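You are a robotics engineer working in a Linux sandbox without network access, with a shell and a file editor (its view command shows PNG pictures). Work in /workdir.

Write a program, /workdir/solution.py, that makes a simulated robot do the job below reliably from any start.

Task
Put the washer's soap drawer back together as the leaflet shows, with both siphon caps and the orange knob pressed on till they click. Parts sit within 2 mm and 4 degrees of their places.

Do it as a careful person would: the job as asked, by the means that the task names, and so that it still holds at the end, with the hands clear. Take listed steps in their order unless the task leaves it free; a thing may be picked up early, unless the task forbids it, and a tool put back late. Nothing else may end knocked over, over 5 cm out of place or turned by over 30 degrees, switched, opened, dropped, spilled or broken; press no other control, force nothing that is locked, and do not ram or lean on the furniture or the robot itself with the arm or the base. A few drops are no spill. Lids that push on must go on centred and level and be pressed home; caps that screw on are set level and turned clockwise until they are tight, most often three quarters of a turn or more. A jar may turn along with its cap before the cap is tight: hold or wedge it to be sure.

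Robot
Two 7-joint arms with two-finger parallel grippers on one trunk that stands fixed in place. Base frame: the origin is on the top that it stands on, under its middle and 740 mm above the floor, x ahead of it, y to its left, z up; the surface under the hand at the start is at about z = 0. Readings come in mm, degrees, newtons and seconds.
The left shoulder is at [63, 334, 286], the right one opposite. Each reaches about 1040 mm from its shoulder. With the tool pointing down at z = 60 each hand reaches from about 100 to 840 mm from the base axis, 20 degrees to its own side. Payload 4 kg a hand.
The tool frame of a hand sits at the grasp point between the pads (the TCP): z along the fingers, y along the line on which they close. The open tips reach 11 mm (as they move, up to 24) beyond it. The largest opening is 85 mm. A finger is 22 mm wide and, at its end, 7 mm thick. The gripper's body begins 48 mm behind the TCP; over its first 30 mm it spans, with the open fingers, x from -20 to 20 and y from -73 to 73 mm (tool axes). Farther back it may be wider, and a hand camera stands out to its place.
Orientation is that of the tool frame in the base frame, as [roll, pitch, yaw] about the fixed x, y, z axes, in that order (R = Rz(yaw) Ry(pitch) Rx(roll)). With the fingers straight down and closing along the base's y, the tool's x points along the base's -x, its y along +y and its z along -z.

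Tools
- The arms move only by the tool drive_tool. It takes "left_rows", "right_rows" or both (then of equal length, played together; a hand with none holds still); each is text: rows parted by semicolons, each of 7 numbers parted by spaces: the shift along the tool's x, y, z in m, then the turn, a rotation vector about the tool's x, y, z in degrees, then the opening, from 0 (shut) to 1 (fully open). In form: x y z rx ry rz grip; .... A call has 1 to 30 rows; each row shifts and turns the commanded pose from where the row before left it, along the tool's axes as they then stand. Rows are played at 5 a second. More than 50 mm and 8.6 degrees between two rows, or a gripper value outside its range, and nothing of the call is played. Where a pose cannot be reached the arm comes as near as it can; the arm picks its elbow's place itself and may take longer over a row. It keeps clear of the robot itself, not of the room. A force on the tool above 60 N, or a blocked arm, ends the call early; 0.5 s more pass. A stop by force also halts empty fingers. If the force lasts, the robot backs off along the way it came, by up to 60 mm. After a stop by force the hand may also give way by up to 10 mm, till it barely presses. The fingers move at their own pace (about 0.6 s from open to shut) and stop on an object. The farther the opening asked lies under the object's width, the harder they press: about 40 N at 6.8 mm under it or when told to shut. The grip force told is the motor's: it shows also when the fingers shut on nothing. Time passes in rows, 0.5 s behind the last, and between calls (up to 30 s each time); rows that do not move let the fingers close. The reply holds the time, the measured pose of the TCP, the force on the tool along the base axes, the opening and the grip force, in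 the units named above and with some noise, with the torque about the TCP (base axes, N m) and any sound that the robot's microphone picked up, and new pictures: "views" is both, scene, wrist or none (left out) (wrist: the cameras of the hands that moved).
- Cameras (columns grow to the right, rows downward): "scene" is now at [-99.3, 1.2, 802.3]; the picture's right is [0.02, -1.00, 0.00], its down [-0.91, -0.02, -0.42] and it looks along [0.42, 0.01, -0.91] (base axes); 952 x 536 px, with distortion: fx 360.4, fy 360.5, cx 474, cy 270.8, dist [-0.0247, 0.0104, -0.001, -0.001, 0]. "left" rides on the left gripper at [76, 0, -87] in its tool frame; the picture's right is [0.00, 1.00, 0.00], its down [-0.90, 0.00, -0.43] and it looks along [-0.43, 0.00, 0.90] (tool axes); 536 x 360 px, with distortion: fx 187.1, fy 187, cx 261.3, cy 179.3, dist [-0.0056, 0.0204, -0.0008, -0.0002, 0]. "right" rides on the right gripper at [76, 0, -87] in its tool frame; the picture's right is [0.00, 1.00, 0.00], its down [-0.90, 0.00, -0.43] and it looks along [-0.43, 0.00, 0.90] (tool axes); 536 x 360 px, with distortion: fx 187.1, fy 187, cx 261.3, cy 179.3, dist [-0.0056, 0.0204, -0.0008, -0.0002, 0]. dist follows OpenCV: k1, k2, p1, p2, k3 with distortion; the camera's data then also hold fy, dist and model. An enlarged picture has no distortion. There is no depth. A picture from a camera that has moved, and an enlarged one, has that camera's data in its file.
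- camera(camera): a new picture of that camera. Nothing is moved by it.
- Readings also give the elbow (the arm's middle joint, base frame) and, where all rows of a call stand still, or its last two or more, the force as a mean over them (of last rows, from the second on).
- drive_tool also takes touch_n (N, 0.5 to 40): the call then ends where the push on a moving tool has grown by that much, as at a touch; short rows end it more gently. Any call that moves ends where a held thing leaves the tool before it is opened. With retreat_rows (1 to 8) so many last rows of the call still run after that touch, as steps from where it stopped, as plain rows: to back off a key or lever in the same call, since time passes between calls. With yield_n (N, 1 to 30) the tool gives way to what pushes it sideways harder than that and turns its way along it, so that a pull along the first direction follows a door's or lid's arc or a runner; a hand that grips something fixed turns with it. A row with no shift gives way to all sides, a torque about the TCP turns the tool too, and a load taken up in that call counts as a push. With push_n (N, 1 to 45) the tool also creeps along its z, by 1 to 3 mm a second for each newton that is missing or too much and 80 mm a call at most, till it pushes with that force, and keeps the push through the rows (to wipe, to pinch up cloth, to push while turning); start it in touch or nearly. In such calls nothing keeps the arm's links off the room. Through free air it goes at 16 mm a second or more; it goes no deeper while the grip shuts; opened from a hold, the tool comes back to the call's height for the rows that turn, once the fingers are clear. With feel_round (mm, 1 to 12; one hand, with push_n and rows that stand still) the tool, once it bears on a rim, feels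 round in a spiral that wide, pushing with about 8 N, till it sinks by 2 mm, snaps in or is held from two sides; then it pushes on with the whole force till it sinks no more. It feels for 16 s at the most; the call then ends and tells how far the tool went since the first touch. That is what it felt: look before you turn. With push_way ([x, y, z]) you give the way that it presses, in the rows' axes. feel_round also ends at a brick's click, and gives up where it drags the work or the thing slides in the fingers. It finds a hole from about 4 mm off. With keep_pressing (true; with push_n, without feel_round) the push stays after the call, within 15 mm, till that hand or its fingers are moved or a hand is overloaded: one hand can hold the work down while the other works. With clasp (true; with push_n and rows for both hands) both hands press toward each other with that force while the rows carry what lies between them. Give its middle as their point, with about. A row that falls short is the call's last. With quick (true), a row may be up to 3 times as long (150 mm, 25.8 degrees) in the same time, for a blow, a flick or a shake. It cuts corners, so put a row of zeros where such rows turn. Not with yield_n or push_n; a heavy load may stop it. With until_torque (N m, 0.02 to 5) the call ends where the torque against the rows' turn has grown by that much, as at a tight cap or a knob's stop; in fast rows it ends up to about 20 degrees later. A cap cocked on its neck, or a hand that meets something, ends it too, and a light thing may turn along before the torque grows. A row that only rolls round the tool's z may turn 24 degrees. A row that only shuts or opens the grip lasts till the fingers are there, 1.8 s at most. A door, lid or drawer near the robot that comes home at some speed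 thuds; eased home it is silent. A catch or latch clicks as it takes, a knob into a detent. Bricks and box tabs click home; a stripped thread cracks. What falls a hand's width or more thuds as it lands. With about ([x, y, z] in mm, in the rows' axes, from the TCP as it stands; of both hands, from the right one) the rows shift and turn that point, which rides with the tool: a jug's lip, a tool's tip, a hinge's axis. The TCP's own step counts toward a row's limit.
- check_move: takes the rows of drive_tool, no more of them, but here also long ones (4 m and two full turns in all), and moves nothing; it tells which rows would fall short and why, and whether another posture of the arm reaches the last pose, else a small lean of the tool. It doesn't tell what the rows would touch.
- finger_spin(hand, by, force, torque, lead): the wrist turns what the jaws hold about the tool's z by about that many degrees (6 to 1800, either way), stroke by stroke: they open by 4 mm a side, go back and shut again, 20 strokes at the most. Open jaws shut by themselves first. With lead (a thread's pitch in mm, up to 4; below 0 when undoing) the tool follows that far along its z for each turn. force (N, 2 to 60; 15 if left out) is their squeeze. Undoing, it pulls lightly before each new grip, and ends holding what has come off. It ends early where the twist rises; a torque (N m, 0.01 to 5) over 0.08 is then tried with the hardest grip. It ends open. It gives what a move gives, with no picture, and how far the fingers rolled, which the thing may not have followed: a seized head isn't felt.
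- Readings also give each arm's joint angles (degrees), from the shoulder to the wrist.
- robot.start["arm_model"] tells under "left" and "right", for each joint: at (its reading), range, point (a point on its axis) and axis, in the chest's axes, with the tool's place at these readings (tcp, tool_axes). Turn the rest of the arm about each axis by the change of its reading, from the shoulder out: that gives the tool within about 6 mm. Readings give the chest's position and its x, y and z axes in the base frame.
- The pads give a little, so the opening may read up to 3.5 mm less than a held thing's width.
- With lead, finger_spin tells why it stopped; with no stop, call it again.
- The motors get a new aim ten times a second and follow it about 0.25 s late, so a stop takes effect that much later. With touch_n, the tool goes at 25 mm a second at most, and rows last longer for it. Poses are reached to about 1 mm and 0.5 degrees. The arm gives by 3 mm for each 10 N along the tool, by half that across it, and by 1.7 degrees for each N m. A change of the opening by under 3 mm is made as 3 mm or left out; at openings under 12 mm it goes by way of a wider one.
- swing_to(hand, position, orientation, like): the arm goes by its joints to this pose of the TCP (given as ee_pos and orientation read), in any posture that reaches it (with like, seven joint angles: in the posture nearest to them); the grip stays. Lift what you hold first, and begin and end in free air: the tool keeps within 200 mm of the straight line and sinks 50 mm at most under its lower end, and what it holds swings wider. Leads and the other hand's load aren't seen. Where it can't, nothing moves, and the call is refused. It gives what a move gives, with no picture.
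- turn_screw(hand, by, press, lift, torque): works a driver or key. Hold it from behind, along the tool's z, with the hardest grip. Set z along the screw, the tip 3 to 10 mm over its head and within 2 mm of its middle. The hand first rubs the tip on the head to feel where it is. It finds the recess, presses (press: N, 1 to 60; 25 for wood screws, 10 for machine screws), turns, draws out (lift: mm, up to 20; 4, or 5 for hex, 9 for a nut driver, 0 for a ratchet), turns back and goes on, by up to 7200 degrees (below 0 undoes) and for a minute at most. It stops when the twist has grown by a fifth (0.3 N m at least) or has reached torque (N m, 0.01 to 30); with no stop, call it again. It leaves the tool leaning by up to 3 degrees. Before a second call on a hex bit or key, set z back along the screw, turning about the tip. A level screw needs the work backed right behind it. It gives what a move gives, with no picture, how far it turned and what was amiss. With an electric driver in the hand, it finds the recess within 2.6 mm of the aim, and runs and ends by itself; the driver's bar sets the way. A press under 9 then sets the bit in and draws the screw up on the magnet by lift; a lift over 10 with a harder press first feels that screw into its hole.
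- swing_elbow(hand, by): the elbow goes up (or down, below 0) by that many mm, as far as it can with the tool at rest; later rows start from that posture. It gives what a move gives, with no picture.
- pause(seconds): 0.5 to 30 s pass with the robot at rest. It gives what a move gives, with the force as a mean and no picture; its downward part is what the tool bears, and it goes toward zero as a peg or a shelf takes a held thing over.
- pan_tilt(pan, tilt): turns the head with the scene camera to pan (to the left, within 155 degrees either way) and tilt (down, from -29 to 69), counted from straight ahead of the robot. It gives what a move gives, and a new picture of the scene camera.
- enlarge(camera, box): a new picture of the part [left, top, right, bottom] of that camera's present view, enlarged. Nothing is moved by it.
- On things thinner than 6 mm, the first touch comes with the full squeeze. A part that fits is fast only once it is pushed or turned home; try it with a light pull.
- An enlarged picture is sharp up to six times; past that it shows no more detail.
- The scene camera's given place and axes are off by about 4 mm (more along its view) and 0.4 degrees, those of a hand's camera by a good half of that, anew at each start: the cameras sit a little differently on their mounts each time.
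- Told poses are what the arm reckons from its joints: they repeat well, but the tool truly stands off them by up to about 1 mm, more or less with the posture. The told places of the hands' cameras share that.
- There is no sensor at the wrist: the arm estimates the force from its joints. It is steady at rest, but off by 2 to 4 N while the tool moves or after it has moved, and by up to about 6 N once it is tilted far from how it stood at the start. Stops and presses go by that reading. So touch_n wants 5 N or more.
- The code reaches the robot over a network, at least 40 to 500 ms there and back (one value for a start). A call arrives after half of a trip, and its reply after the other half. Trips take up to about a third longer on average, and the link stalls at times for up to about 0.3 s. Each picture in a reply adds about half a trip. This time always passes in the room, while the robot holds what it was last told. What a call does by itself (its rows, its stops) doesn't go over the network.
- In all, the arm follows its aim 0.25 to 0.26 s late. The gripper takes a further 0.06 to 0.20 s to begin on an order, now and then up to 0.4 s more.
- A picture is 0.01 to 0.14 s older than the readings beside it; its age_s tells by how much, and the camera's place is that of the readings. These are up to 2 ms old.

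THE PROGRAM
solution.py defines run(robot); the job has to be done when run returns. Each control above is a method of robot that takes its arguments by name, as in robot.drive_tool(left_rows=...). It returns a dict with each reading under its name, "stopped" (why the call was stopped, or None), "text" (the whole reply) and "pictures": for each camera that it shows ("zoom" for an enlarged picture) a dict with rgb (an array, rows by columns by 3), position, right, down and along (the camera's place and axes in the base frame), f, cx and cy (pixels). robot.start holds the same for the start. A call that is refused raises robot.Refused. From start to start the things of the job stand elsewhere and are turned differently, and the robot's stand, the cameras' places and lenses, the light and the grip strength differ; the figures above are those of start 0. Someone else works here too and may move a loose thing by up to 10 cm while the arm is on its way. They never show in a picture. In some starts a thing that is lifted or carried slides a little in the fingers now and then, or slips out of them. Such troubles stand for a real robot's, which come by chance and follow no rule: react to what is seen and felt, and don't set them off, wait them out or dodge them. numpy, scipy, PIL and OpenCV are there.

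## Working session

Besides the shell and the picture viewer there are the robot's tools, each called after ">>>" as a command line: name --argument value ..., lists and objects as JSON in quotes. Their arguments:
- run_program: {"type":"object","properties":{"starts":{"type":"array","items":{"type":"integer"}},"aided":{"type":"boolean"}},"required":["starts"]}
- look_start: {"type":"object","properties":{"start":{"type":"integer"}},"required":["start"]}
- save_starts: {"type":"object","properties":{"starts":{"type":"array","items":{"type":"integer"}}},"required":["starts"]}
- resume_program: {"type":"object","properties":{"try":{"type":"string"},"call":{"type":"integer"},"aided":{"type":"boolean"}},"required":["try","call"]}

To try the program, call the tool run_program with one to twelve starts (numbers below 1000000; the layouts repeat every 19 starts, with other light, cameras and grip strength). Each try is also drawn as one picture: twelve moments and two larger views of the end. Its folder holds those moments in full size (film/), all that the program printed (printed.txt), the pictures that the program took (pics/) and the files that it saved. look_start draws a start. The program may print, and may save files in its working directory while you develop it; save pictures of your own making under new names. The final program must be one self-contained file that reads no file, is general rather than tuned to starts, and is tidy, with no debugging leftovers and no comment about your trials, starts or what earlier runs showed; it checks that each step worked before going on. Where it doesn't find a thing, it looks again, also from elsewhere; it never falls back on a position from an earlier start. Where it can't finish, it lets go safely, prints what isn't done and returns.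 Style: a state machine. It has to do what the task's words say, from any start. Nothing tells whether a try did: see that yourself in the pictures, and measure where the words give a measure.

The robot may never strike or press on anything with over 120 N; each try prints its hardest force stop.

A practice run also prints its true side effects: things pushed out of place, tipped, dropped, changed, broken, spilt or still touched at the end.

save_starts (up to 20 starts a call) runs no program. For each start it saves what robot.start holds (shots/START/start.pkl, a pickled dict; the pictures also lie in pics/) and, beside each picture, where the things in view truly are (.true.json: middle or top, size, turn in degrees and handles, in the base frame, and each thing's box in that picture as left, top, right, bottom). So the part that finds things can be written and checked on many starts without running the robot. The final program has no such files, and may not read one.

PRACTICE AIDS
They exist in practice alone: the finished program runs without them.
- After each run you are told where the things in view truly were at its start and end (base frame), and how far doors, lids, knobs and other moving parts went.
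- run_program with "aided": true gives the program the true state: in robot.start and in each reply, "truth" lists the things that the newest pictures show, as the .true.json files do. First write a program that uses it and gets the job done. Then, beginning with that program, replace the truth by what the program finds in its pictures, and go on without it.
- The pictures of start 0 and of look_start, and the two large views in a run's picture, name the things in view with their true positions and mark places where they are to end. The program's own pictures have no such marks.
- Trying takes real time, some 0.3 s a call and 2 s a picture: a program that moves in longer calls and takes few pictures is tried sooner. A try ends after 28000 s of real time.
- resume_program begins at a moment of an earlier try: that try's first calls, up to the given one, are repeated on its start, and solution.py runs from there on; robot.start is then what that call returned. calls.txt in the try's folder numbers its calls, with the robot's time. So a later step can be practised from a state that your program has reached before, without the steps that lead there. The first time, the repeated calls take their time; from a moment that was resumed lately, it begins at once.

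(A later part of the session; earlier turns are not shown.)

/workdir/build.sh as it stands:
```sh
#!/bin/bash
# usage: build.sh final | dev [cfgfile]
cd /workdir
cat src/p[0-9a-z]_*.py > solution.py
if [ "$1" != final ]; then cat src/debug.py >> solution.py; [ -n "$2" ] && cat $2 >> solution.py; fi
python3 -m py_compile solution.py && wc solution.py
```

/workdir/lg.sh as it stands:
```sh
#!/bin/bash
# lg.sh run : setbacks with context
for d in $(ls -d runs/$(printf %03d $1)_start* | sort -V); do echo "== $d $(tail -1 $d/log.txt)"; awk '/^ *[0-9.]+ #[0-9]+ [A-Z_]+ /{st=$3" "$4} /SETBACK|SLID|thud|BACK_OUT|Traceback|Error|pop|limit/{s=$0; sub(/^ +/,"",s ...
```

```bash
cd /workdir && cat src/p9_plan.py src/debug.py && ./build.sh dev
```

```text
# ------------------------------------------------------------------- planning

STANDOFF = 75.0
LIFT = 90.0
HOVER = 8.0
SIGHT = unit((-0.3, 0, 0.954))

View = collections.namedtuple("View", "cost arm posture")
Pick = collections.namedtuple("Pick", "cost arm posture grip opening")
Place = collections.namedtuple("Place", "cost arm posture T")
HandOver = collections.namedtuple("HandOver", "cost grip giving taking")


def ranked(options):
    return sorted((o for o in options if o is not None and np.isfinite(o.cost)), key=lambda o: o.cost)


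def cheapest(options):
    return next(iter(ranked(options)), None)


def reachable(bench, options):
    """Those of the options, the cheapest first, to whose posture the arm has a clear way."""
    for option in ranked(options):
        obstacles = bench.obstacles(option.arm, parked=not bench.other(option.arm).load)
        if option.arm.route(option.posture, obstacles, attempts=50):
            yield option


def room(opening, poses, solids):
    """The least gap between the hand, at these poses, and the solids."""
    points = gripper(round(opening)).points
    return solids.gaps(np.vstack([apply(T, points) for T in poses]), 12).min()


def approach(G):
    return [backed(G, length) for length in (0, 8, 20, 40, STANDOFF)]


def slanting(azimuth, zenith):
    """A line of sight that looks down at this angle from plumb, toward this bearing."""
    return spin(Z * azimuth) @ spin(-Y * zenith) @ -Z


def plan_view(bench, arms, points, sights, reach, screens=NOTHING, keep_off=NOTHING):
    """The arm and posture whose camera best sees these points; `sights` come in order of liking."""
    centre, views = points.mean(0), []
    for arm in arms:
        hand = thinned(arm.shape().points, 14)
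        obstacles = bench.obstacles(arm, parked=not bench.other(arm).load) + keep_off
        for rank, sight in enumerate(sights):
            eye = centre - sight * reach
            blind = rank / 3 + 6 * screens.hide(points, eye).mean()
            aimed = Rotation.align_vectors([sight], [SIGHT])[0].as_matrix()
            options = []
            for roll in range(0, 360, 30):
                R = spin(sight * roll) @ aimed
                T = pose(eye - R @ arm.camera[:3, 3], R)
                if obstacles.gaps(apply(T, hand), 40).min() > 25:
                    cost, posture = arm.posture([T], obstacles)
                    options.append(View(cost + blind + angle_between(R[:, 2], -Z) / 60, arm, posture))
            views.append(cheapest(options))
    return next(reachable(bench, views), None)


def plan_place(bench, arm, part, held, grip):
    """The best way for this arm to bring the part, held so, down onto its seat."""
    things, obstacles = bench.things(part), bench.obstacles(arm, parked=True)
    options = []
    for angle in range(0, 360, 30) if part.round else (0,):
        T = bench.seat(part) @ turn(Z, angle)
        G = T @ invert(held)
        gap = room(grip.opening(8), [G], things) if G[2, 2] < -0.7 else 0
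        if gap > 1:
            cost, posture = arm.posture([raised(G, part.travel + STANDOFF), G], obstacles, arm.rest)
            options.append(Place(cost + 4 / gap + angle_between(G[:3, 2], -Z) / 30, arm, posture, T))
    return cheapest(options)


@functools.lru_cache(maxsize=None)
def hands_apart(giving, taking):
    """The least gap between two hands while one takes a part from the other."""
    def gap(grip, slack, other):
        moving, still = gripper(round(grip.opening(slack))), gripper(round(other.width))
        poses = [invert(other.T) @ T for T in approach(grip.T)]
        return min(still.solids.gaps(np.vstack([apply(T, moving.points) for T in poses]), 12).min(),
                   moving.solids.gaps(apply(invert(poses[0]), still.points), 12).min())

    first = gap(taking, 12, giving)
    return first if first < 1 else min(first, gap(giving, 10, taking))


def plan_meeting(bench, giver, giving, taking):
    """Where two hands, leaning toward each other like a V, pass a part with these grips."""
    taker, things = bench.other(giver), bench.things()
    a, b = giving.T[:3, 2], taking.T[:3, 2]
    across = unit(b - a)
    downs = [unit(a + b)] if angle_between(a, b) < 150 else [s * giving.T[:3, i] for s in SIDES for i in (0, 1)]
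    side = np.sign(giver.chain.shoulder[1])
    meeting = (giving.T[:3, 3] + taking.T[:3, 3]) / 2
    options = [(abs(yaw) / 45 + abs(tilt) / 30 + abs(lean) / 40 + (y == 0) + z / 200, down, yaw, tilt, lean, y, z)
               for down in downs for yaw in (0, -30, 30, -60, 60) for tilt in (0, -20, 20) for lean in (0, 25, -25)
               for y in (-180, 180, 0) for z in (150, 220)]
    found = None
    for liking, down, yaw, tilt, lean, y, z in sorted(options, key=lambda option: option[0])[:120]:
        if found and liking + 4 > found.cost:
            break
        wanted = spin(Z * yaw) @ spin(Y * -lean) @ spin(X * tilt)
        R = wanted @ Rotation.align_vectors([side * Y, -Z], [across, down], [10, 1])[0].as_matrix()
        T = pose(apply(bench.tub, (0, y, z)) - R @ meeting, R)
        G, H = T @ giving.T, T @ taking.T
        if min(room(giving.width, [G], things), room(taking.width, [H], things)) < 12:
            continue
        cost, first = giver.posture([G, backed(G, STANDOFF)], things + taker.solids(taker.rest), giver.rest)
        if first is not None:
            more, second = taker.posture([backed(H, STANDOFF), H], things + giver.solids(first), taker.rest)
            found = cheapest([found, HandOver(liking + cost + more, taking, first, second)])
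    return found


def plan_hand_over(bench, giver, part, giving, places):
    """The best way to pass the part to a placing grip of the other hand; `places` keeps what was planned."""
    taker = bench.other(giver)
    grips = [g for g in part.grips if g.placing and angle_between(g.T[:3, 2], giving.T[:3, 2]) > 55]
    grips = [(g.cost + 6 / hands_apart(giving, g), g) for g in grips if hands_apart(giving, g) > 2]
    options = []
    for cost, grip in sorted(grips, key=lambda option: option[0])[:8]:
        if (taker, grip) not in places:
            places[taker, grip] = plan_place(bench, taker, part, invert(grip.T), grip)
        meeting = places[taker, grip] and plan_meeting(bench, giver, giving, grip)
        if meeting:
            options.append(meeting._replace(cost=meeting.cost + cost + places[taker, grip].cost))
        if len(options) == 2:
            break
    return cheapest(options)


def plain_picks(bench, part):
    """The clear ways to lift the part, the best first."""
    things, grips = bench.things(part), []
    for grip in part.grips:
        G = part.T @ grip.T
        slant = angle_between(G[:3, 2], -Z)
        if slant < 65 and room(grip.width, [G], things) > 1:
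            gaps = {slack: room(grip.opening(slack), approach(G), things) for slack in (14, 7)}
            choices = [(12 / slack + 4 / min(gap, 6), grip.opening(slack)) for slack, gap in gaps.items() if gap > 1]
            if choices:
                grips.append((min(choices)[0] + grip.cost + slant / 30, grip, min(choices)[1]))
    picks = []
    obstacles = {arm: bench.obstacles(arm, parked=True) for arm in bench.arms}
    for (cost, grip, opening), arm in itertools.product(sorted(grips, key=lambda option: option[0]), bench.arms):
        G = part.T @ grip.T
        more, posture = arm.posture([backed(G, STANDOFF), G, raised(G, LIFT)], obstacles[arm], arm.rest)
        if posture is not None:
            picks.append(Pick(cost + more, arm, posture, grip, opening))
        if len(picks) == 60:
            break
    return picks


def plan_pick(bench, part):
    """The best pick from which the part can go on to its seat, directly or by the other hand; else any."""
    picks, places, options = plain_picks(bench, part), {}, []
    for pick in reachable(bench, [pick for pick in picks if pick.grip.placing]):
        place = plan_place(bench, pick.arm, part, invert(pick.grip.T), pick.grip)
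        options += [pick._replace(cost=pick.cost + place.cost)] if place else []
        if len(options) == 4:
            break
    for pick in () if options else itertools.islice(reachable(bench, picks), 30):
        hand_over = plan_hand_over(bench, pick.arm, part, pick.grip, places)
        options += [pick._replace(cost=pick.cost + hand_over.cost)] if hand_over else []
        if len(options) == 3:
            break
    return cheapest(options) or next(reachable(bench, picks), None)


def plan_set_down(bench, arm):
    """A free, level spot in the head's view for what the arm holds, with the fingers from above."""
    part, things, obstacles = arm.load, bench.things(), bench.obstacles(arm)
    tall = things.high[:, 2] > BOARD_TOP + 2
    beside = Solids(things.planes[tall], things.corners[tall])
    spots = apply(bench.tub, [(x, y, 20) for x in range(-240, 101, 20) for y in range(-340, 441, 20)])
    screens = sum((a.solids(a.rest) for a in bench.arms), beside)
    spots = spots[~screens.hide(spots, bench.head.eye, 15)]
    costs = (np.linalg.norm(spots - arm.T[:3, 3], axis=1) / 300 + (bench.ground(spots) < 5)
             - beside.gaps(spots, part.size.max() / 2 + 50) / 20)
    outward = -arm.held[2, :3]
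    axis = np.argmax(np.abs(outward))
    lying = pose(R=Rotation.align_vectors([Z], [np.eye(3)[axis] * np.sign(outward[axis])])[0].as_matrix())
    options = []
    for index, angle in itertools.product(np.argsort(costs)[:150], range(0, 360, 30)):
        T = bench.settle(part.shape, shift(*spots[index]) @ turn(Z, angle) @ lying @ shift(*-part.shape.middle))
        G = T @ invert(arm.held)
        around = np.vstack([apply(T, part.shape.corners) + 15 * s * way for s in SIDES for way in (X, Y)])
        if np.ptp(bench.ground(around)) == 0 and (gap := beside.gaps(apply(G, arm.outline()), 30).min()) > 6:
            cost, posture = arm.posture([raised(G, LIFT), G], obstacles)
            options += [Place(cost + costs[index] + 40 / gap, arm, posture, T)] if posture is not None else []
        if len(options) == 40:
            break
    return next(reachable(bench, options), None)


# ======================= DEV ONLY =======================
import time, pickle, traceback, sys
np.set_printoptions(precision=2,suppress=True,linewidth=200)
_log=open('log.txt','w');_all=open('all.txt','w');_now=[0.0,0];_t0=time.time()
def log(*a):
    _log.write('%6.1f #%d '%(_now[0],_now[1])+' '.join(str(x) for x in a)+'\n');_log.flush()
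def vec(T): return np.r_[T[:3,3],spin_vector(T[:3,:3])]
def overlay(pic,shape,T,hidden):
    im=pic.rgb.copy()
    pts=apply(T,shape.outline(apply(invert(T),pic.eye))[0])
    pts=pts[~(hidden.hide(pts,pic.eye)|pic.cover.hide(pts,pic.eye,1.))]
    for u in pic.project(pts):
        if abs(u).max()<1e4: cv2.circle(im,tuple(np.rint(u*8).astype(int).tolist()),5,(255,0,0),-1,cv2.LINE_AA,3)
    return cv2.resize(im,(536,int(536*im.shape[0]/im.shape[1])),interpolation=cv2.INTER_AREA)
def dump(tag,fit,extra=None):
    name='d%04d_%s'%(_now[1],tag.replace(' ','_'))
    ims=[overlay(p,fit.shape,shift(*np.c_[p.T[:3,:2],unit(apply(fit.T,fit.shape.middle)-p.eye)]@fit.change[6+3*i:9+3*i])@fit.T,fit.hidden_by) for i,p in enumerate(fit.pictures)]
    M=np.zeros((358,536*len(ims),3),np.uint8)
    for i,im in enumerate(ims): M[:im.shape[0],536*i:536*i+536]=im[:358]
    cv2.imwrite(name+'.jpg',M[:,:,::-1],[1,92])
    ps=[dict(p.__dict__,_blurred={},cover=(p.cover.planes,p.cover.corners)) for p in fit.pictures]
    pickle.dump(dict(pictures=ps,T=fit.T,first=fit.first,frame=fit.frame,spread=fit.spread,hidden=(fit.hidden_by.planes,fit.hidden_by.corners),extra=extra),open(name+'.pkl','wb'))
class Spy:
    def __init__(s,r): s.r=r;s.start=r.start;s.Refused=r.Refused;s.truth={}
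    def __getattr__(s,n):
        f=getattr(s.r,n)
        def g(**k):
            try: r=f(**k)
            except s.r.Refused as e:
                log('   REFUSED',n,e,k);raise
            _now[0]=r.get('time_s',_now[0]);_now[1]+=1
            if 'left_ee_pos' in r and n!='enlarge': _all.write('#%d %.1f %s %s\n'%(_now[1],_now[0],n,{a:b for a,b in k.items() if a not in('position','orientation')} if n!='drive_tool' else list(k))+''.join('    %s %s %s q %s F %s w %s\n'%(h[0],r[h+'_ee_pos'],r[h+'_orientation'],r[h+'_joint angles'],r[h+'_force'],r[h+'_width']) for h in('left','right')));_all.flush()
            extra=[l for l in r['text'].split('\n') if any(w in l.lower() for w in ('leant','sound','heard','click','thud','short of','fell short'))]
            if r.get('stopped') or extra or 'push_n' in k:
                h='left' if 'left_rows' in k or k.get('hand')=='left' else 'right'
                log('   >',n,h,{a:b for a,b in k.items() if 'rows' not in a and a not in('position','orientation','like','hand')},str(r.get('stopped'))[:70],extra,'p',r[h+'_ee_pos'],'F',r[h+'_force'],'w',r[h+'_width'])
            t=r.get('truth')
            if t:
                for x in (t['things'] if isinstance(t,dict) else t): s.truth[x['name']]=x
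            return r
        return g
_fits=[]
_Fit=Fit.__init__
def _f(s,*a,**k):
    _Fit(s,*a,**k);_fits.append(s);del _fits[:-16]
Fit.__init__=_f
def wrap(cls,name,after):
    f=getattr(cls,name)
    def g(s,*a,**k):
        r=None
        try:
            r=f(s,*a,**k);return r
        finally: after(s,r,*a,**k)
    g.__name__=name
    setattr(cls,name,g)
def _measure(b,fit,part,guesses,pictures):
    if fit:
        log('   measure',part.name,'sup %.2f'%fit.support,b.scores,'mid',apply(fit.T,part.shape.middle),'rot',vec(fit.T)[3:],'drift',fit.change[6:].round(1));dump('measure '+part.name,fit,guesses)
wrap(Bench,'measure',_measure)
wrap(Bench,'anchor',lambda b,r,ps,part:log('   anchor',ps[0].camera,'sup %.2f n %d'%(_fits[-1].support,_fits[-1].count),_fits[-1].change[:6]))
def _load(j,r,ps,d):
    f=([x for x in _fits if x.T is j.part.T]+[max(_fits[-14:],key=lambda f:f.evidence)])[0]
    if f.shape is j.part.shape:
        log('   load sup %.2f n %d'%(f.support,f.count),'chg',f.change[:6],'drift',f.change[6:].round(1),'vs grip',vec(j.arm.held@j.grip.T),'w',j.arm.opening,'SLID' if r else '');dump('load '+j.part.name,f)
wrap(Job,'fit_load',_load)
def _last(tag):
    def h(j,r,*a):
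        f=_fits[-1]
        log('   '+tag,'sup %.2f n %d'%(f.support,f.count),'chg',f.change[:6],r if tag=='check' else '')
        if f.support<.7: dump(tag,f)
    return h
wrap(Job,'refit',_last('pre'));wrap(Job,'shows_in_place',_last('check'))
_pp=plan_pick
def plan_pick(b,p):
    t=time.process_time();k=_pp(b,p)
    if k: log('   pick',k.arm.name,'cost %.1f'%k.cost,'grip',vec(k.grip.T),k.grip.width,k.grip.placing,'slant %.0f'%angle_between((p.T@k.grip.T)[:3,2],-Z),'cpu %.0f'%(time.process_time()-t))
    return k
_hunt=hunt
def hunt(part,clues,spot,seeds):
    g=_hunt(part,clues,spot,seeds);t=_J[0].bench.robot.truth.get(NAMES[part.name],{})
    log('   hunt spot',spot.round(),'truth',t.get('centre'),t.get('tilt'));snap(_J[0],'hunt',dict(spot=spot,seeds=seeds,truth=t));return g
_J=[None]
wrap(Job,'survey',lambda j,r:log('   tub',vec(j.bench.tub),{k:vec(v) for k,v in j.bench.mounts.items()}))
NAMES={'yellow siphon cap':'yellow siphon cap','blue siphon cap':'blue siphon cap','orange knob':'orange release knob','long divider':'long grey divider','green gate':'green liquid gate','short divider':'short white divider','softener cover':'blue softener cover','drawer front':'white drawer front'}
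def _at(j,r):
    out={}
    for p in j.bench.parts:
        t=j.bench.robot.truth.get(NAMES[p.name],{}).get('centre')
        if not p.placed and (p is j.part or p.T is None or t and np.linalg.norm(p.middle()-t)>9): out[p.name[:6]]=(None if p.T is None else p.middle().round().astype(int).tolist(),t)
    log('   at',out)
wrap(Job,'locate',_at)
def _off(j,r):
    if j.arm and j.arm.load: log('   off',vec(invert(j.target)@j.arm.T@j.arm.held),'yaw %.0f'%yaw_of(j.target))
wrap(Job,'align',_off);wrap(Job,'insert',_off);wrap(Job,'press',_off)
def snap(j,tag,extra=None):
    b=j.bench;ix=lambda p:None if p is None else b.parts.index(p)
    g=j.grip
    pickle.dump(dict(extra=extra,model={k:b.robot.start[k] for k in('arm_model','chest position')},tub=b.tub,leaflet=b.leaflet,mounts=b.mounts,white=b.white,part=ix(j.part),
        parts=[dict(T=p.T,guesses=p.guesses,placed=p.placed,tumbled=p.tumbled,lost_at=p.lost_at) for p in b.parts],
        arms=[dict(T=a.T,joints=a.joints,opening=a.opening,asked=a.asked,camera=a.camera,held=a.held,load=ix(a.load)) for a in b.arms],
        arm=None if j.arm is None else b.arms.index(j.arm),target=j.target,
        grip=g and (j.part.grips.index(g) if j.part and g in j.part.grips else (g.T,g.width,g.cost,g.placing))),open('s%04d_%s.pkl'%(_now[1],tag),'wb'))
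def _state(name):
    f=getattr(Job,name)
    def g(s):
        log(name.upper(),s.part.name if s.part else '');snap(s,name)
        try: return f(s)
        except Setback as e:
            log('!! SETBACK',e);snap(s,'x');raise
    setattr(Job,name,g)
for _n in 'survey locate inspect search choose take hand_over carry align insert back_out reach_over press release check set_down recover give_up review'.split():
    if hasattr(Job,_n): _state(_n)
_cfg={}
#CFG
def run(robot):
    try:
        job=_J[0]=Job(Spy(robot))
        if 'setup' in _cfg: _cfg['setup'](job)
        job.run()
    except Exception:
        log(traceback.format_exc());print(traceback.format_exc()[-600:])
    log('END real %.0f cpu %.0f'%(time.time()-_t0,time.process_time()))
  2238  13242 111394 solution.py
```

>>> run_program --starts '[0,1,7,8,9,11,13,15,17,18,12,14]' --aided true

```text
start 0: the program ran to its end; ended at 856 s after 493 calls; force stops 0; side effects: none; picture: runs/012_start0/film.png
truly, at the start (base frame, mm): long grey divider middle [320.0, 265.0, 34.0], turned -90.0 degrees; short white divider middle [365.0, 375.0, 34.0], turned -90.0 degrees; green liquid gate middle [265.0, 375.0, 41.0], turned -90.0 degrees; blue softener cover middle [362.0, -85.0, 23.0], turned -90.0 degrees; white drawer front middle [148.0, -148.0, 41.0], turned 109.0 degrees; blue siphon cap middle [339.0, -157.0, 19.0], turned 132.0 degrees; yellow siphon cap middle [402.0, -294.0, 10.0], turned 41.0 degrees; orange release knob middle [388.0, -227.0, 20.0], turned 60.0 degrees; soap drawer leaflet middle [584.0, 101.0, 133.0], turned -91.0 degrees; soap drawer tub middle [319.0, 90.0, 37.0], turned -90.0 degrees; green work board middle [320.0, 90.0, 12.0], turned -90.0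 degrees
truly, at the end (base frame, mm): long grey divider middle [330.0, 90.0, 38.0], turned -90.0 degrees; short white divider middle [360.0, 48.0, 38.0], turned -90.0 degrees; green liquid gate middle [360.0, 132.0, 45.0], turned -89.0 degrees; blue softener cover middle [290.0, 48.0, 72.0], turned -90.0 degrees; white drawer front middle [202.0, 90.0, 48.0], turned -90.0 degrees; yellow siphon cap middle [399.0, 48.0, 37.0], turned -93.0 degrees; orange release knob middle [404.0, 132.0, 60.0], turned 42.0 degrees; navy hand towel middle [462.0, -746.0, 384.0], its own corners [[450.0, -548.0, 210.0], [454.0, -935.0, 219.0], [466.0, -946.0, 212.0], [478.0, -568.0, 219.0]], 6% lying open
The soap drawer is together.

start 1: the program ran to its end; ended at 730 s after 455 calls; force stops 0; side effects: none; picture: runs/012_start1/film.png
truly, at the start (base frame, mm): long grey divider middle [320.0, 215.0, 34.0], turned -90.0 degrees; short white divider middle [365.0, 325.0, 34.0], turned -90.0 degrees; green liquid gate middle [265.0, 325.0, 41.0], turned -90.0 degrees; blue softener cover middle [362.0, -135.0, 23.0], turned -90.0 degrees; white drawer front middle [222.0, -200.0, 45.0], turned -90.0 degrees; blue siphon cap middle [424.0, -358.0, 10.0], turned -94.0 degrees; yellow siphon cap middle [518.0, -335.0, 10.0], turned 172.0 degrees; orange release knob middle [377.0, -236.0, 20.0], turned 26.0 degrees; soap drawer leaflet middle [581.0, 54.0, 133.0], turned -92.0 degrees; soap drawer tub middle [319.0, 40.0, 37.0], turned -90.0 degrees; green work board middle [320.0, 40.0, 12.0], turned -90.0 degrees
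truly, at the end (base frame, mm): long grey divider middle [330.0, 40.0, 38.0], turned -90.0 degrees; short white divider middle [361.0, -2.0, 38.0], turned -90.0 degrees; green liquid gate middle [361.0, 82.0, 45.0], turned -90.0 degrees; blue softener cover middle [291.0, -1.0, 72.0], turned -90.0 degrees; white drawer front middle [203.0, 39.0, 48.0], turned -90.0 degrees; blue siphon cap middle [318.0, -2.0, 37.0], turned -180.0 degrees; yellow siphon cap middle [399.0, -2.0, 37.0], turned 136.0 degrees; orange release knob middle [404.0, 82.0, 60.0], turned 1.0 degrees
The soap drawer is together.

start 7: the program ran to its end; ended at 1001 s after 562 calls; force stops 0; side effects: none; picture: runs/012_start7/film.png
truly, at the start (base frame, mm): long grey divider middle [355.0, 185.0, 22.0], turned 68.0 degrees; short white divider middle [365.0, 325.0, 34.0], turned -90.0 degrees; green liquid gate middle [265.0, 325.0, 41.0], turned -90.0 degrees; blue softener cover middle [362.0, -135.0, 23.0], turned -90.0 degrees; white drawer front middle [244.0, -287.0, 45.0], turned -94.0 degrees; blue siphon cap middle [433.0, -344.0, 10.0], turned -113.0 degrees; yellow siphon cap middle [472.0, -271.0, 15.0], turned 8.0 degrees; orange release knob middle [326.0, -314.0, 20.0], turned 146.0 degrees; soap drawer leaflet middle [582.0, 26.0, 133.0], turned -91.0 degrees; soap drawer tub middle [319.0, 40.0, 37.0], turned -90.0 degrees; green work board middle [320.0, 40.0, 12.0], turned -90.0 degrees
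truly, at the end (base frame, mm): long grey divider middle [330.0, 40.0, 38.0], turned -90.0 degrees; short white divider middle [360.0, -1.0, 38.0], turned -90.0 degrees; green liquid gate middle [359.0, 82.0, 45.0], turned -90.0 degrees; blue softener cover middle [290.0, -2.0, 72.0], turned -90.0 degrees; white drawer front middle [202.0, 40.0, 48.0], turned -90.0 degrees; blue siphon cap middle [318.0, -2.0, 37.0], turned -180.0 degrees; yellow siphon cap middle [399.0, -2.0, 37.0], turned -83.0 degrees; orange release knob middle [404.0, 82.0, 60.0], turned -170.0 degrees
orange knob: it slipped out of the fingers
The soap drawer is together.

start 8: the program ran to its end; ended at 970 s after 543 calls; force stops 0; side effects: none; picture: runs/012_start8/film.png
truly, at the start (base frame, mm): long grey divider middle [320.0, 165.0, 34.0], turned -90.0 degrees; short white divider middle [365.0, 275.0, 34.0], turned -90.0 degrees; green liquid gate middle [265.0, 275.0, 41.0], turned -90.0 degrees; blue softener cover middle [362.0, -185.0, 23.0], turned -90.0 degrees; white drawer front middle [180.0, -236.0, 45.0], turned -115.0 degrees; blue siphon cap middle [344.0, -267.0, 19.0], turned 93.0 degrees; yellow siphon cap middle [464.0, -381.0, 15.0], turned -90.0 degrees; orange release knob middle [444.0, -275.0, 20.0], turned 179.0 degrees; soap drawer tub middle [319.0, -10.0, 37.0], turned -90.0 degrees; soap drawer leaflet middle [579.0, -26.0, 133.0], turned -91.0 degrees; green work board middle [320.0, -10.0, 12.0], turned -90.0 degrees
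truly, at the end (base frame, mm): long grey divider middle [330.0, -11.0, 38.0], turned -90.0 degrees; short white divider middle [360.0, -53.0, 38.0], turned -90.0 degrees; green liquid gate middle [360.0, 31.0, 45.0], turned -90.0 degrees; blue softener cover middle [291.0, -52.0, 72.0], turned -90.0 degrees; white drawer front middle [203.0, -11.0, 48.0], turned -90.0 degrees; blue siphon cap middle [318.0, -53.0, 37.0], turned -179.0 degrees; yellow siphon cap middle [399.0, -53.0, 37.0], turned -169.0 degrees; orange release knob middle [404.0, 31.0, 60.0], turned -179.0 degrees
long divider: it slipped out of the fingers
The soap drawer is together.

start 9: the program ran to its end; ended at 979 s after 525 calls; force stops 0; side effects: none; picture: runs/012_start9/film.png
truly, at the start (base frame, mm): long grey divider middle [369.0, 205.0, 21.0], turned -90.0 degrees; short white divider middle [365.0, 375.0, 34.0], turned -90.0 degrees; green liquid gate middle [265.0, 375.0, 41.0], turned -90.0 degrees; blue softener cover middle [432.0, -104.0, 23.0], turned -177.0 degrees; white drawer front middle [99.0, -150.0, 36.0], turned 95.0 degrees; blue siphon cap middle [280.0, -223.0, 19.0], turned 68.0 degrees; yellow siphon cap middle [348.0, -287.0, 10.0], turned -176.0 degrees; orange release knob middle [429.0, -220.0, 20.0], turned -83.0 degrees; soap drawer leaflet middle [593.0, 90.0, 133.0], turned -90.0 degrees; soap drawer tub middle [319.0, 90.0, 37.0], turned -90.0 degrees; green work board middle [320.0, 90.0, 12.0], turned -90.0 degrees
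truly, at the end (base frame, mm): long grey divider middle [331.0, 90.0, 38.0], turned -90.0 degrees; short white divider middle [361.0, 48.0, 38.0], turned -90.0 degrees; green liquid gate middle [361.0, 132.0, 45.0], turned -90.0 degrees; blue softener cover middle [291.0, 48.0, 72.0], turned -90.0 degrees; white drawer front middle [203.0, 90.0, 48.0], turned -90.0 degrees; blue siphon cap middle [319.0, 48.0, 37.0], turned 180.0 degrees; yellow siphon cap middle [400.0, 48.0, 37.0], turned -176.0 degrees; orange release knob middle [405.0, 132.0, 60.0], turned -90.0 degrees; navy hand towel middle [462.0, -746.0, 384.0], its own corners [[450.0, -548.0, 210.0], [454.0, -935.0, 219.0], [466.0, -946.0, 212.0], [478.0, -568.0, 219.0]], 6% lying open
green gate: it slipped out of the fingers
The soap drawer is together.

start 11: the program ran to its end; ended at 1031 s after 519 calls; force stops 0; side effects: none; picture: runs/012_start11/film.png
truly, at the start (base frame, mm): long grey divider middle [320.0, 215.0, 34.0], turned -90.0 degrees; short white divider middle [365.0, 325.0, 34.0], turned -90.0 degrees; green liquid gate middle [265.0, 325.0, 41.0], turned -90.0 degrees; blue softener cover middle [362.0, -135.0, 23.0], turned -90.0 degrees; white drawer front middle [222.0, -200.0, 45.0], turned -90.0 degrees; blue siphon cap middle [433.0, -356.0, 10.0], turned 167.0 degrees; yellow siphon cap middle [352.0, -209.0, 19.0], turned 0.0 degrees; orange release knob middle [288.0, -337.0, 12.0], turned -177.0 degrees; soap drawer leaflet middle [580.0, 30.0, 133.0], turned -90.0 degrees; soap drawer tub middle [319.0, 40.0, 37.0], turned -90.0 degrees; green work board middle [320.0, 40.0, 12.0], turned -90.0 degrees
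truly, at the end (base frame, mm): long grey divider middle [330.0, 40.0, 38.0], turned -90.0 degrees; short white divider middle [360.0, -3.0, 38.0], turned -90.0 degrees; green liquid gate middle [361.0, 82.0, 45.0], turned -90.0 degrees; blue softener cover middle [290.0, -2.0, 72.0], turned -90.0 degrees; white drawer front middle [202.0, 40.0, 48.0], turned -90.0 degrees; blue siphon cap middle [318.0, -3.0, 37.0], turned 179.0 degrees; yellow siphon cap middle [399.0, -3.0, 37.0], turned -89.0 degrees; orange release knob middle [404.0, 81.0, 60.0], turned 14.0 degrees
orange knob: laid down to be taken anew
The soap drawer is together.

start 13: the program ran to its end; ended at 963 s after 508 calls; force stops 0; side effects: none; picture: runs/012_start13/film.png
truly, at the start (base frame, mm): long grey divider middle [270.0, 165.0, 34.0], turned -90.0 degrees; short white divider middle [315.0, 275.0, 34.0], turned -90.0 degrees; green liquid gate middle [215.0, 275.0, 41.0], turned -90.0 degrees; blue softener cover middle [346.0, -185.0, 23.0], turned -122.0 degrees; white drawer front middle [172.0, -250.0, 45.0], turned -90.0 degrees; blue siphon cap middle [341.0, -411.0, 10.0], turned -67.0 degrees; yellow siphon cap middle [247.0, -402.0, 10.0], turned -76.0 degrees; orange release knob middle [420.0, -377.0, 11.0], turned -157.0 degrees; soap drawer leaflet middle [540.0, -10.0, 133.0], turned -90.0 degrees; soap drawer tub middle [269.0, -10.0, 37.0], turned -90.0 degrees; green work board middle [270.0, -10.0, 12.0], turned -90.0 degrees
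truly, at the end (base frame, mm): long grey divider middle [281.0, -10.0, 38.0], turned -90.0 degrees; short white divider middle [311.0, -52.0, 38.0], turned -90.0 degrees; green liquid gate middle [311.0, 32.0, 45.0], turned -90.0 degrees; blue softener cover middle [241.0, -52.0, 72.0], turned -90.0 degrees; white drawer front middle [153.0, -10.0, 48.0], turned -90.0 degrees; yellow siphon cap middle [350.0, -52.0, 37.0], turned -149.0 degrees; orange release knob middle [355.0, 32.0, 60.0], turned -138.0 degrees
blue siphon cap: laid down to be taken anew
The soap drawer is together.

start 15: the program ran to its end; ended at 816 s after 471 calls; force stops 0; side effects: none; picture: runs/012_start15/film.png
truly, at the start (base frame, mm): long grey divider middle [270.0, 215.0, 34.0], turned -90.0 degrees; short white divider middle [315.0, 325.0, 34.0], turned -90.0 degrees; green liquid gate middle [215.0, 325.0, 41.0], turned -90.0 degrees; blue softener cover middle [312.0, -135.0, 23.0], turned -90.0 degrees; white drawer front middle [172.0, -200.0, 45.0], turned -90.0 degrees; blue siphon cap middle [316.0, -234.0, 19.0], turned -117.0 degrees; yellow siphon cap middle [402.0, -301.0, 19.0], turned -2.0 degrees; orange release knob middle [242.0, -307.0, 20.0], turned -123.0 degrees; soap drawer leaflet middle [535.0, 54.0, 133.0], turned -91.0 degrees; soap drawer tub middle [269.0, 40.0, 37.0], turned -90.0 degrees; green work board middle [270.0, 40.0, 12.0], turned -90.0 degrees
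truly, at the end (base frame, mm): long grey divider middle [281.0, 40.0, 38.0], turned -90.0 degrees; short white divider middle [311.0, -2.0, 38.0], turned -90.0 degrees; green liquid gate middle [311.0, 82.0, 45.0], turned -90.0 degrees; blue softener cover middle [241.0, -2.0, 72.0], turned -90.0 degrees; white drawer front middle [153.0, 39.0, 48.0], turned -90.0 degrees; blue siphon cap middle [269.0, -2.0, 37.0], turned 180.0 degrees; yellow siphon cap middle [350.0, -2.0, 37.0], turned 179.0 degrees; orange release knob middle [355.0, 82.0, 60.0], turned -111.0 degrees
The soap drawer is together.

start 17: the program ran to its end; ended at 854 s after 524 calls; force stops 0; side effects: none; picture: runs/012_start17/film.png
truly, at the start (base frame, mm): long grey divider middle [353.0, 292.0, 15.0], turned -143.0 degrees; short white divider middle [365.0, 375.0, 34.0], turned -90.0 degrees; green liquid gate middle [265.0, 375.0, 41.0], turned -90.0 degrees; blue softener cover middle [388.0, -78.0, 23.0], turned 116.0 degrees; white drawer front middle [222.0, -150.0, 45.0], turned -90.0 degrees; blue siphon cap middle [323.0, -193.0, 19.0], turned 37.0 degrees; yellow siphon cap middle [443.0, -178.0, 19.0], turned 0.0 degrees; orange release knob middle [352.0, -246.0, 20.0], turned 14.0 degrees; soap drawer leaflet middle [583.0, 91.0, 133.0], turned -89.0 degrees; soap drawer tub middle [319.0, 90.0, 37.0], turned -90.0 degrees; green work board middle [320.0, 90.0, 12.0], turned -90.0 degrees
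truly, at the end (base frame, mm): long grey divider middle [331.0, 90.0, 38.0], turned -90.0 degrees; short white divider middle [361.0, 48.0, 38.0], turned -90.0 degrees; green liquid gate middle [361.0, 131.0, 45.0], turned -90.0 degrees; blue softener cover middle [291.0, 48.0, 72.0], turned -90.0 degrees; white drawer front middle [203.0, 91.0, 48.0], turned -90.0 degrees; yellow siphon cap middle [400.0, 48.0, 37.0], turned 179.0 degrees; orange release knob middle [405.0, 132.0, 60.0], turned 23.0 degrees; navy hand towel middle [462.0, -746.0, 384.0], its own corners [[450.0, -548.0, 210.0], [454.0, -935.0, 219.0], [466.0, -946.0, 212.0], [478.0, -568.0, 219.0]], 6% lying open
orange knob: it has been moved
The soap drawer is together.

start 18: the program ran to its end; ended at 926 s after 532 calls; force stops 0; side effects: none; picture: runs/012_start18/film.png
truly, at the start (base frame, mm): long grey divider middle [270.0, 265.0, 34.0], turned -90.0 degrees; short white divider middle [315.0, 375.0, 34.0], turned -90.0 degrees; green liquid gate middle [215.0, 375.0, 41.0], turned -90.0 degrees; blue softener cover middle [285.0, -103.0, 23.0], turned 90.0 degrees; white drawer front middle [172.0, -150.0, 45.0], turned -90.0 degrees; blue siphon cap middle [397.0, -165.0, 19.0], turned 139.0 degrees; yellow siphon cap middle [347.0, -316.0, 10.0], turned -173.0 degrees; orange release knob middle [239.0, -183.0, 20.0], turned -73.0 degrees; soap drawer leaflet middle [541.0, 67.0, 133.0], turned -92.0 degrees; soap drawer tub middle [269.0, 90.0, 37.0], turned -90.0 degrees; green work board middle [270.0, 90.0, 12.0], turned -90.0 degrees
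truly, at the end (base frame, mm): long grey divider middle [281.0, 89.0, 38.0], turned -90.0 degrees; short white divider middle [311.0, 47.0, 38.0], turned -90.0 degrees; green liquid gate middle [311.0, 131.0, 45.0], turned -90.0 degrees; blue softener cover middle [241.0, 47.0, 72.0], turned -90.0 degrees; white drawer front middle [152.0, 89.0, 48.0], turned -90.0 degrees; yellow siphon cap middle [349.0, 47.0, 37.0], turned -90.0 degrees; orange release knob middle [354.0, 131.0, 60.0], turned -60.0 degrees; navy hand towel middle [412.0, -746.0, 384.0], its own corners [[400.0, -548.0, 210.0], [404.0, -935.0, 219.0], [416.0, -946.0, 212.0], [428.0, -568.0, 219.0]], 6% lying open
long divider: it slipped out of the fingers
The soap drawer is together.

start 12: the program ran to its end; ended at 941 s after 490 calls; force stops 0; side effects: none; picture: runs/012_start12/film.png
truly, at the start (base frame, mm): long grey divider middle [320.0, 115.0, 34.0], turned -90.0 degrees; short white divider middle [365.0, 225.0, 34.0], turned -90.0 degrees; green liquid gate middle [265.0, 225.0, 41.0], turned -90.0 degrees; blue softener cover middle [362.0, -235.0, 23.0], turned -90.0 degrees; white drawer front middle [222.0, -300.0, 45.0], turned -90.0 degrees; blue siphon cap middle [497.0, -415.0, 10.0], turned -73.0 degrees; yellow siphon cap middle [366.0, -336.0, 19.0], turned 95.0 degrees; orange release knob middle [344.0, -449.0, 12.0], turned -5.0 degrees; soap drawer leaflet middle [590.0, -64.0, 133.0], turned -91.0 degrees; soap drawer tub middle [319.0, -60.0, 37.0], turned -90.0 degrees; green work board middle [320.0, -60.0, 12.0], turned -90.0 degrees
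truly, at the end (base frame, mm): long grey divider middle [331.0, -61.0, 38.0], turned -90.0 degrees; short white divider middle [361.0, -102.0, 38.0], turned -90.0 degrees; green liquid gate middle [361.0, -18.0, 45.0], turned -90.0 degrees; blue softener cover middle [291.0, -102.0, 72.0], turned -90.0 degrees; white drawer front middle [203.0, -60.0, 48.0], turned -90.0 degrees; blue siphon cap middle [318.0, -102.0, 37.0], turned 0.0 degrees; yellow siphon cap middle [399.0, -103.0, 37.0], turned 179.0 degrees; orange release knob middle [405.0, -19.0, 60.0], turned 69.0 degrees
The soap drawer is together.

start 14: the program ran to its end; ended at 1068 s after 550 calls; force stops 0; side effects: none; picture: runs/012_start14/film.png
truly, at the start (base frame, mm): long grey divider middle [320.0, 215.0, 34.0], turned -90.0 degrees; short white divider middle [365.0, 325.0, 34.0], turned -90.0 degrees; green liquid gate middle [265.0, 325.0, 41.0], turned -90.0 degrees; blue softener cover middle [336.0, -132.0, 23.0], turned -78.0 degrees; white drawer front middle [232.0, -305.0, 45.0], turned 27.0 degrees; blue siphon cap middle [425.0, -343.0, 10.0], turned -129.0 degrees; yellow siphon cap middle [387.0, -217.0, 19.0], turned 88.0 degrees; orange release knob middle [453.0, -215.0, 20.0], turned 99.0 degrees; soap drawer leaflet middle [576.0, 105.0, 133.0], turned -89.0 degrees; soap drawer tub middle [319.0, 40.0, 37.0], turned -90.0 degrees; green work board middle [320.0, 40.0, 12.0], turned -90.0 degrees
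truly, at the end (base frame, mm): long grey divider middle [331.0, 40.0, 38.0], turned -90.0 degrees; short white divider middle [361.0, -2.0, 38.0], turned -90.0 degrees; green liquid gate middle [360.0, 82.0, 45.0], turned -90.0 degrees; blue softener cover middle [291.0, -2.0, 72.0], turned -90.0 degrees; white drawer front middle [246.0, -161.0, 33.0], turned -36.0 degrees; blue siphon cap middle [319.0, -2.0, 37.0], turned 180.0 degrees; yellow siphon cap middle [400.0, -2.0, 37.0], turned -90.0 degrees; orange release knob middle [405.0, 82.0, 60.0], turned 73.0 degrees
softener cover: it slipped out of the fingers
drawer front: it slipped out of the fingers
drawer front: there is no room for the fingers
drawer front: there is no room for the fingers
drawer front: there is no room for the fingers
drawer front: there is no room for the fingers
drawer front: there is no room for the fingers
Not done: drawer front
```

```bash
cd /workdir && cp -r src runs/src_012; ./lg.sh 12; tail -45 runs/012_start14/log.txt | cut -c1-220
```

```text
== runs/012_start0  855.4 #493 END real 1256 cpu 81
  [ALIGN blue] 286.8 #142 load sup 0.79 n 424  [ 0. 0. -0. 0. 0. 0.] w 20.8 SLID
== runs/012_start1  729.6 #455 END real 1105 cpu 69
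  [ALIGN drawer] 686.7 #426 load sup 0.91 n 750  [-0. 0. 0. 0. 0. 0.] w 13.6 SLID
== runs/012_start7 1000.4 #560 END real 1418 cpu 95
  [CARRY orange] 346.2 #177 !! SETBACK it slipped out of the fingers
  [ALIGN short] 787.8 #420 load sup 0.83 n 341  [-0. 0. -0. 0. 0. 0.] w 4.0 SLID
  [BACK_OUT drawer] 954.4 #531 BACK_OUT drawer front
== runs/012_start8  969.4 #543 END real 1391 cpu 84
  [CARRY long] 445.9 #234 > swing_to right {} the held thing left the tool; the commanded pose ['heard: thud'] p [335.6, 56.3, 177.9] F [0.5, 2.2, 0.5] w 0.0
  [CARRY long] 445.9 #234 !! SETBACK it slipped out of the fingers
  [ALIGN short] 722.7 #386 load sup 0.85 n 367  [ 0. -0. 0. 0. 0. 0.] w 4.0 SLID
  [BACK_OUT drawer] 901.7 #496 BACK_OUT drawer front
  [BACK_OUT drawer] 916.0 #510 BACK_OUT drawer front
  [BACK_OUT drawer] 924.6 #518 BACK_OUT drawer front
== runs/012_start9  978.4 #525 END real 1388 cpu 106
  [TAKE green] 585.4 #299 !! SETBACK it slipped out of the fingers
== runs/012_start11 1030.6 #517 END real 1452 cpu 101
  [SET_DOWN orange] 413.6 #187 !! SETBACK laid down to be taken anew
== runs/012_start12  940.3 #489 END real 1348 cpu 77
== runs/012_start13  962.9 #508 END real 1395 cpu 100
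  [HAND_OVER blue] 245.8 #108 load sup 0.84 n 148  [ 0. 0. -0. 0. 0. 0.] w 19.2 SLID
  [SET_DOWN blue] 267.0 #114 !! SETBACK laid down to be taken anew
  [ALIGN short] 740.3 #376 load sup 0.91 n 364  [-0. -0. -0. 0. 0. 0.] w 4.0 SLID
== runs/012_start14 1068.3 #550 END real 1508 cpu 126
  [BACK_OUT green] 559.3 #298 BACK_OUT green gate
  [ALIGN green] 564.6 #306 load sup 0.83 n 423  [ 0. -0. 0. 0. 0. 0.] w 3.9 SLID
  [TAKE softener] 718.3 #395 !! SETBACK it slipped out of the fingers
  [CARRY drawer] 837.7 #465 > swing_to right {} the held thing left the tool; the commanded pose ['heard: thud'] p [269.3, -127.0, 197.0] F [-1.4, -1.3, 0.2] w 0.0
  [CARRY drawer] 837.7 #465 !! SETBACK it slipped out of the fingers
  [CHOOSE drawer] 895.4 #491 !! SETBACK there is no room for the fingers
  [CHOOSE drawer] 965.0 #517 !! SETBACK there is no room for the fingers
  [CHOOSE drawer] 1000.5 #529 !! SETBACK there is no room for the fingers
  [CHOOSE drawer] 1026.6 #538 !! SETBACK there is no room for the fingers
  [CHOOSE drawer] 1060.0 #548 !! SETBACK there is no room for the fingers
== runs/012_start15  815.2 #471 END real 1199 cpu 76
== runs/012_start17  853.6 #524 END real 1232 cpu 80
  [TAKE orange] 326.6 #184 !! SETBACK it has been moved
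== runs/012_start18  926.1 #530 END real 1331 cpu 106
  [TAKE long] 484.8 #264 !! SETBACK it slipped out of the fingers
 837.7 #465    > swing_to right {} stopped (right hand): the held thing left the tool; the commanded pose ['heard: thud'] p [269.3, -127.0, 197.0] F [-1.4, -1.3, 0.2] w 0.0
 837.7 #465 !! SETBACK it slipped out of the fingers
 837.7 #465 RECOVER drawer front
 837.7 #465 LOCATE drawer front
 841.5 #467    at {'drawer': ([251, -157, 26], [246.0, -161.0, 33.0])}
 841.5 #467 INSPECT drawer front
 866.0 #477    measure drawer front sup 0.30 [-95, -155, -404, -273] mid [ 247.2  -154.21   20.89] rot [-91.95 -47.27 -96.27] drift [ 0.2 -0.1 -0.2  0.4  0.3  0.6  0.4 -0.   0.5]
 866.0 #477 SEARCH drawer front
 895.4 #491    hunt spot [ 246. -160.   30.] truth [246.0, -161.0, 33.0] 55
 895.4 #491    measure drawer front sup 0.85 [1743, 1241, -125, 144] mid [ 244.85 -160.8    32.73] rot [ 25.83 -50.18  50.17] drift [ 0.3  0.1  0.3 -0.5 -0.8  0.4 -1.2  0.7  0.3  0.7  0.  -0.2]
 895.4 #491 CHOOSE drawer front
 895.4 #491 !! SETBACK there is no room for the fingers
 895.4 #491 RECOVER drawer front
 895.4 #491 LOCATE drawer front
 908.4 #493    at {'drawer': ([247, -156, 36], [246.0, -161.0, 33.0])}
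 908.4 #493 INSPECT drawer front
 932.9 #503    measure drawer front sup 0.34 [-119, -93, -343, -360] mid [ 253.16 -151.25   30.19] rot [ 44.13 -85.33  41.48] drift [-1.  -0.3 -0.1  0.2 -0.5 -0.7 -0.1  0.4  0.7]
 932.9 #503 SEARCH drawer front
 965.0 #517    hunt spot [ 246. -160.   30.] truth [246.0, -161.0, 33.0] 55
 965.0 #517    measure drawer front sup 0.84 [1729, 1234, 733, 86] mid [ 244.8  -160.55   32.56] rot [ 25.82 -50.21  50.18] drift [ 0.6 -0.   0.4 -0.6 -0.7  0.9 -1.2  1.2  0.   0.4  0.1 -0.1]
 965.0 #517 CHOOSE drawer front
 965.0 #517 !! SETBACK there is no room for the fingers
 965.0 #517 RECOVER drawer front
 965.0 #517 LOCATE drawer front
 977.2 #519    at {'drawer': ([246, -155, 37], [246.0, -161.0, 33.0])}
 977.2 #519 INSPECT drawer front
1000.5 #529    measure drawer front sup 0.88 [1339, 889, -28, -216] mid [ 244.92 -161.29   32.54] rot [ 25.79 -50.08  50.16] drift [-0.1  0.   0.  -0.3 -0.4  0.4 -0.3  0.2 -0.7]
1000.5 #529 CHOOSE drawer front
1000.5 #529 !! SETBACK there is no room for the fingers
1000.5 #529 RECOVER drawer front
1000.5 #529 LOCATE drawer front
1006.0 #531    at {'drawer': ([247, -156, 39], [246.0, -161.0, 33.0])}
1006.0 #531 INSPECT drawer front
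1026.6 #538    measure drawer front sup 0.83 [1266, 867, 318, 116] mid [ 245.08 -160.12   32.85] rot [ 25.72 -50.01  50.24] drift [ 1.1  0.4  0.5 -0.8  1.3  0.1 -0.5  0.3  1.2]
1026.6 #538 CHOOSE drawer front
1026.6 #538 !! SETBACK there is no room for the fingers
1026.6 #538 RECOVER drawer front
1026.6 #538 LOCATE drawer front
1036.1 #541    at {'drawer': ([245, -154, 38], [246.0, -161.0, 33.0])}
1036.1 #541 INSPECT drawer front
1060.0 #548    measure drawer front sup 0.86 [1332, 896, 281, -18] mid [ 245.32 -160.39   32.75] rot [ 25.78 -50.1   50.21] drift [ 0.8  0.5  0.3  0.8  1.4  1.  -0.6  0.4  1.5]
1060.0 #548 CHOOSE drawer front
1060.0 #548 !! SETBACK there is no room for the fingers
1060.0 #548 GIVE_UP drawer front
1068.3 #550 END real 1508 cpu 126
```

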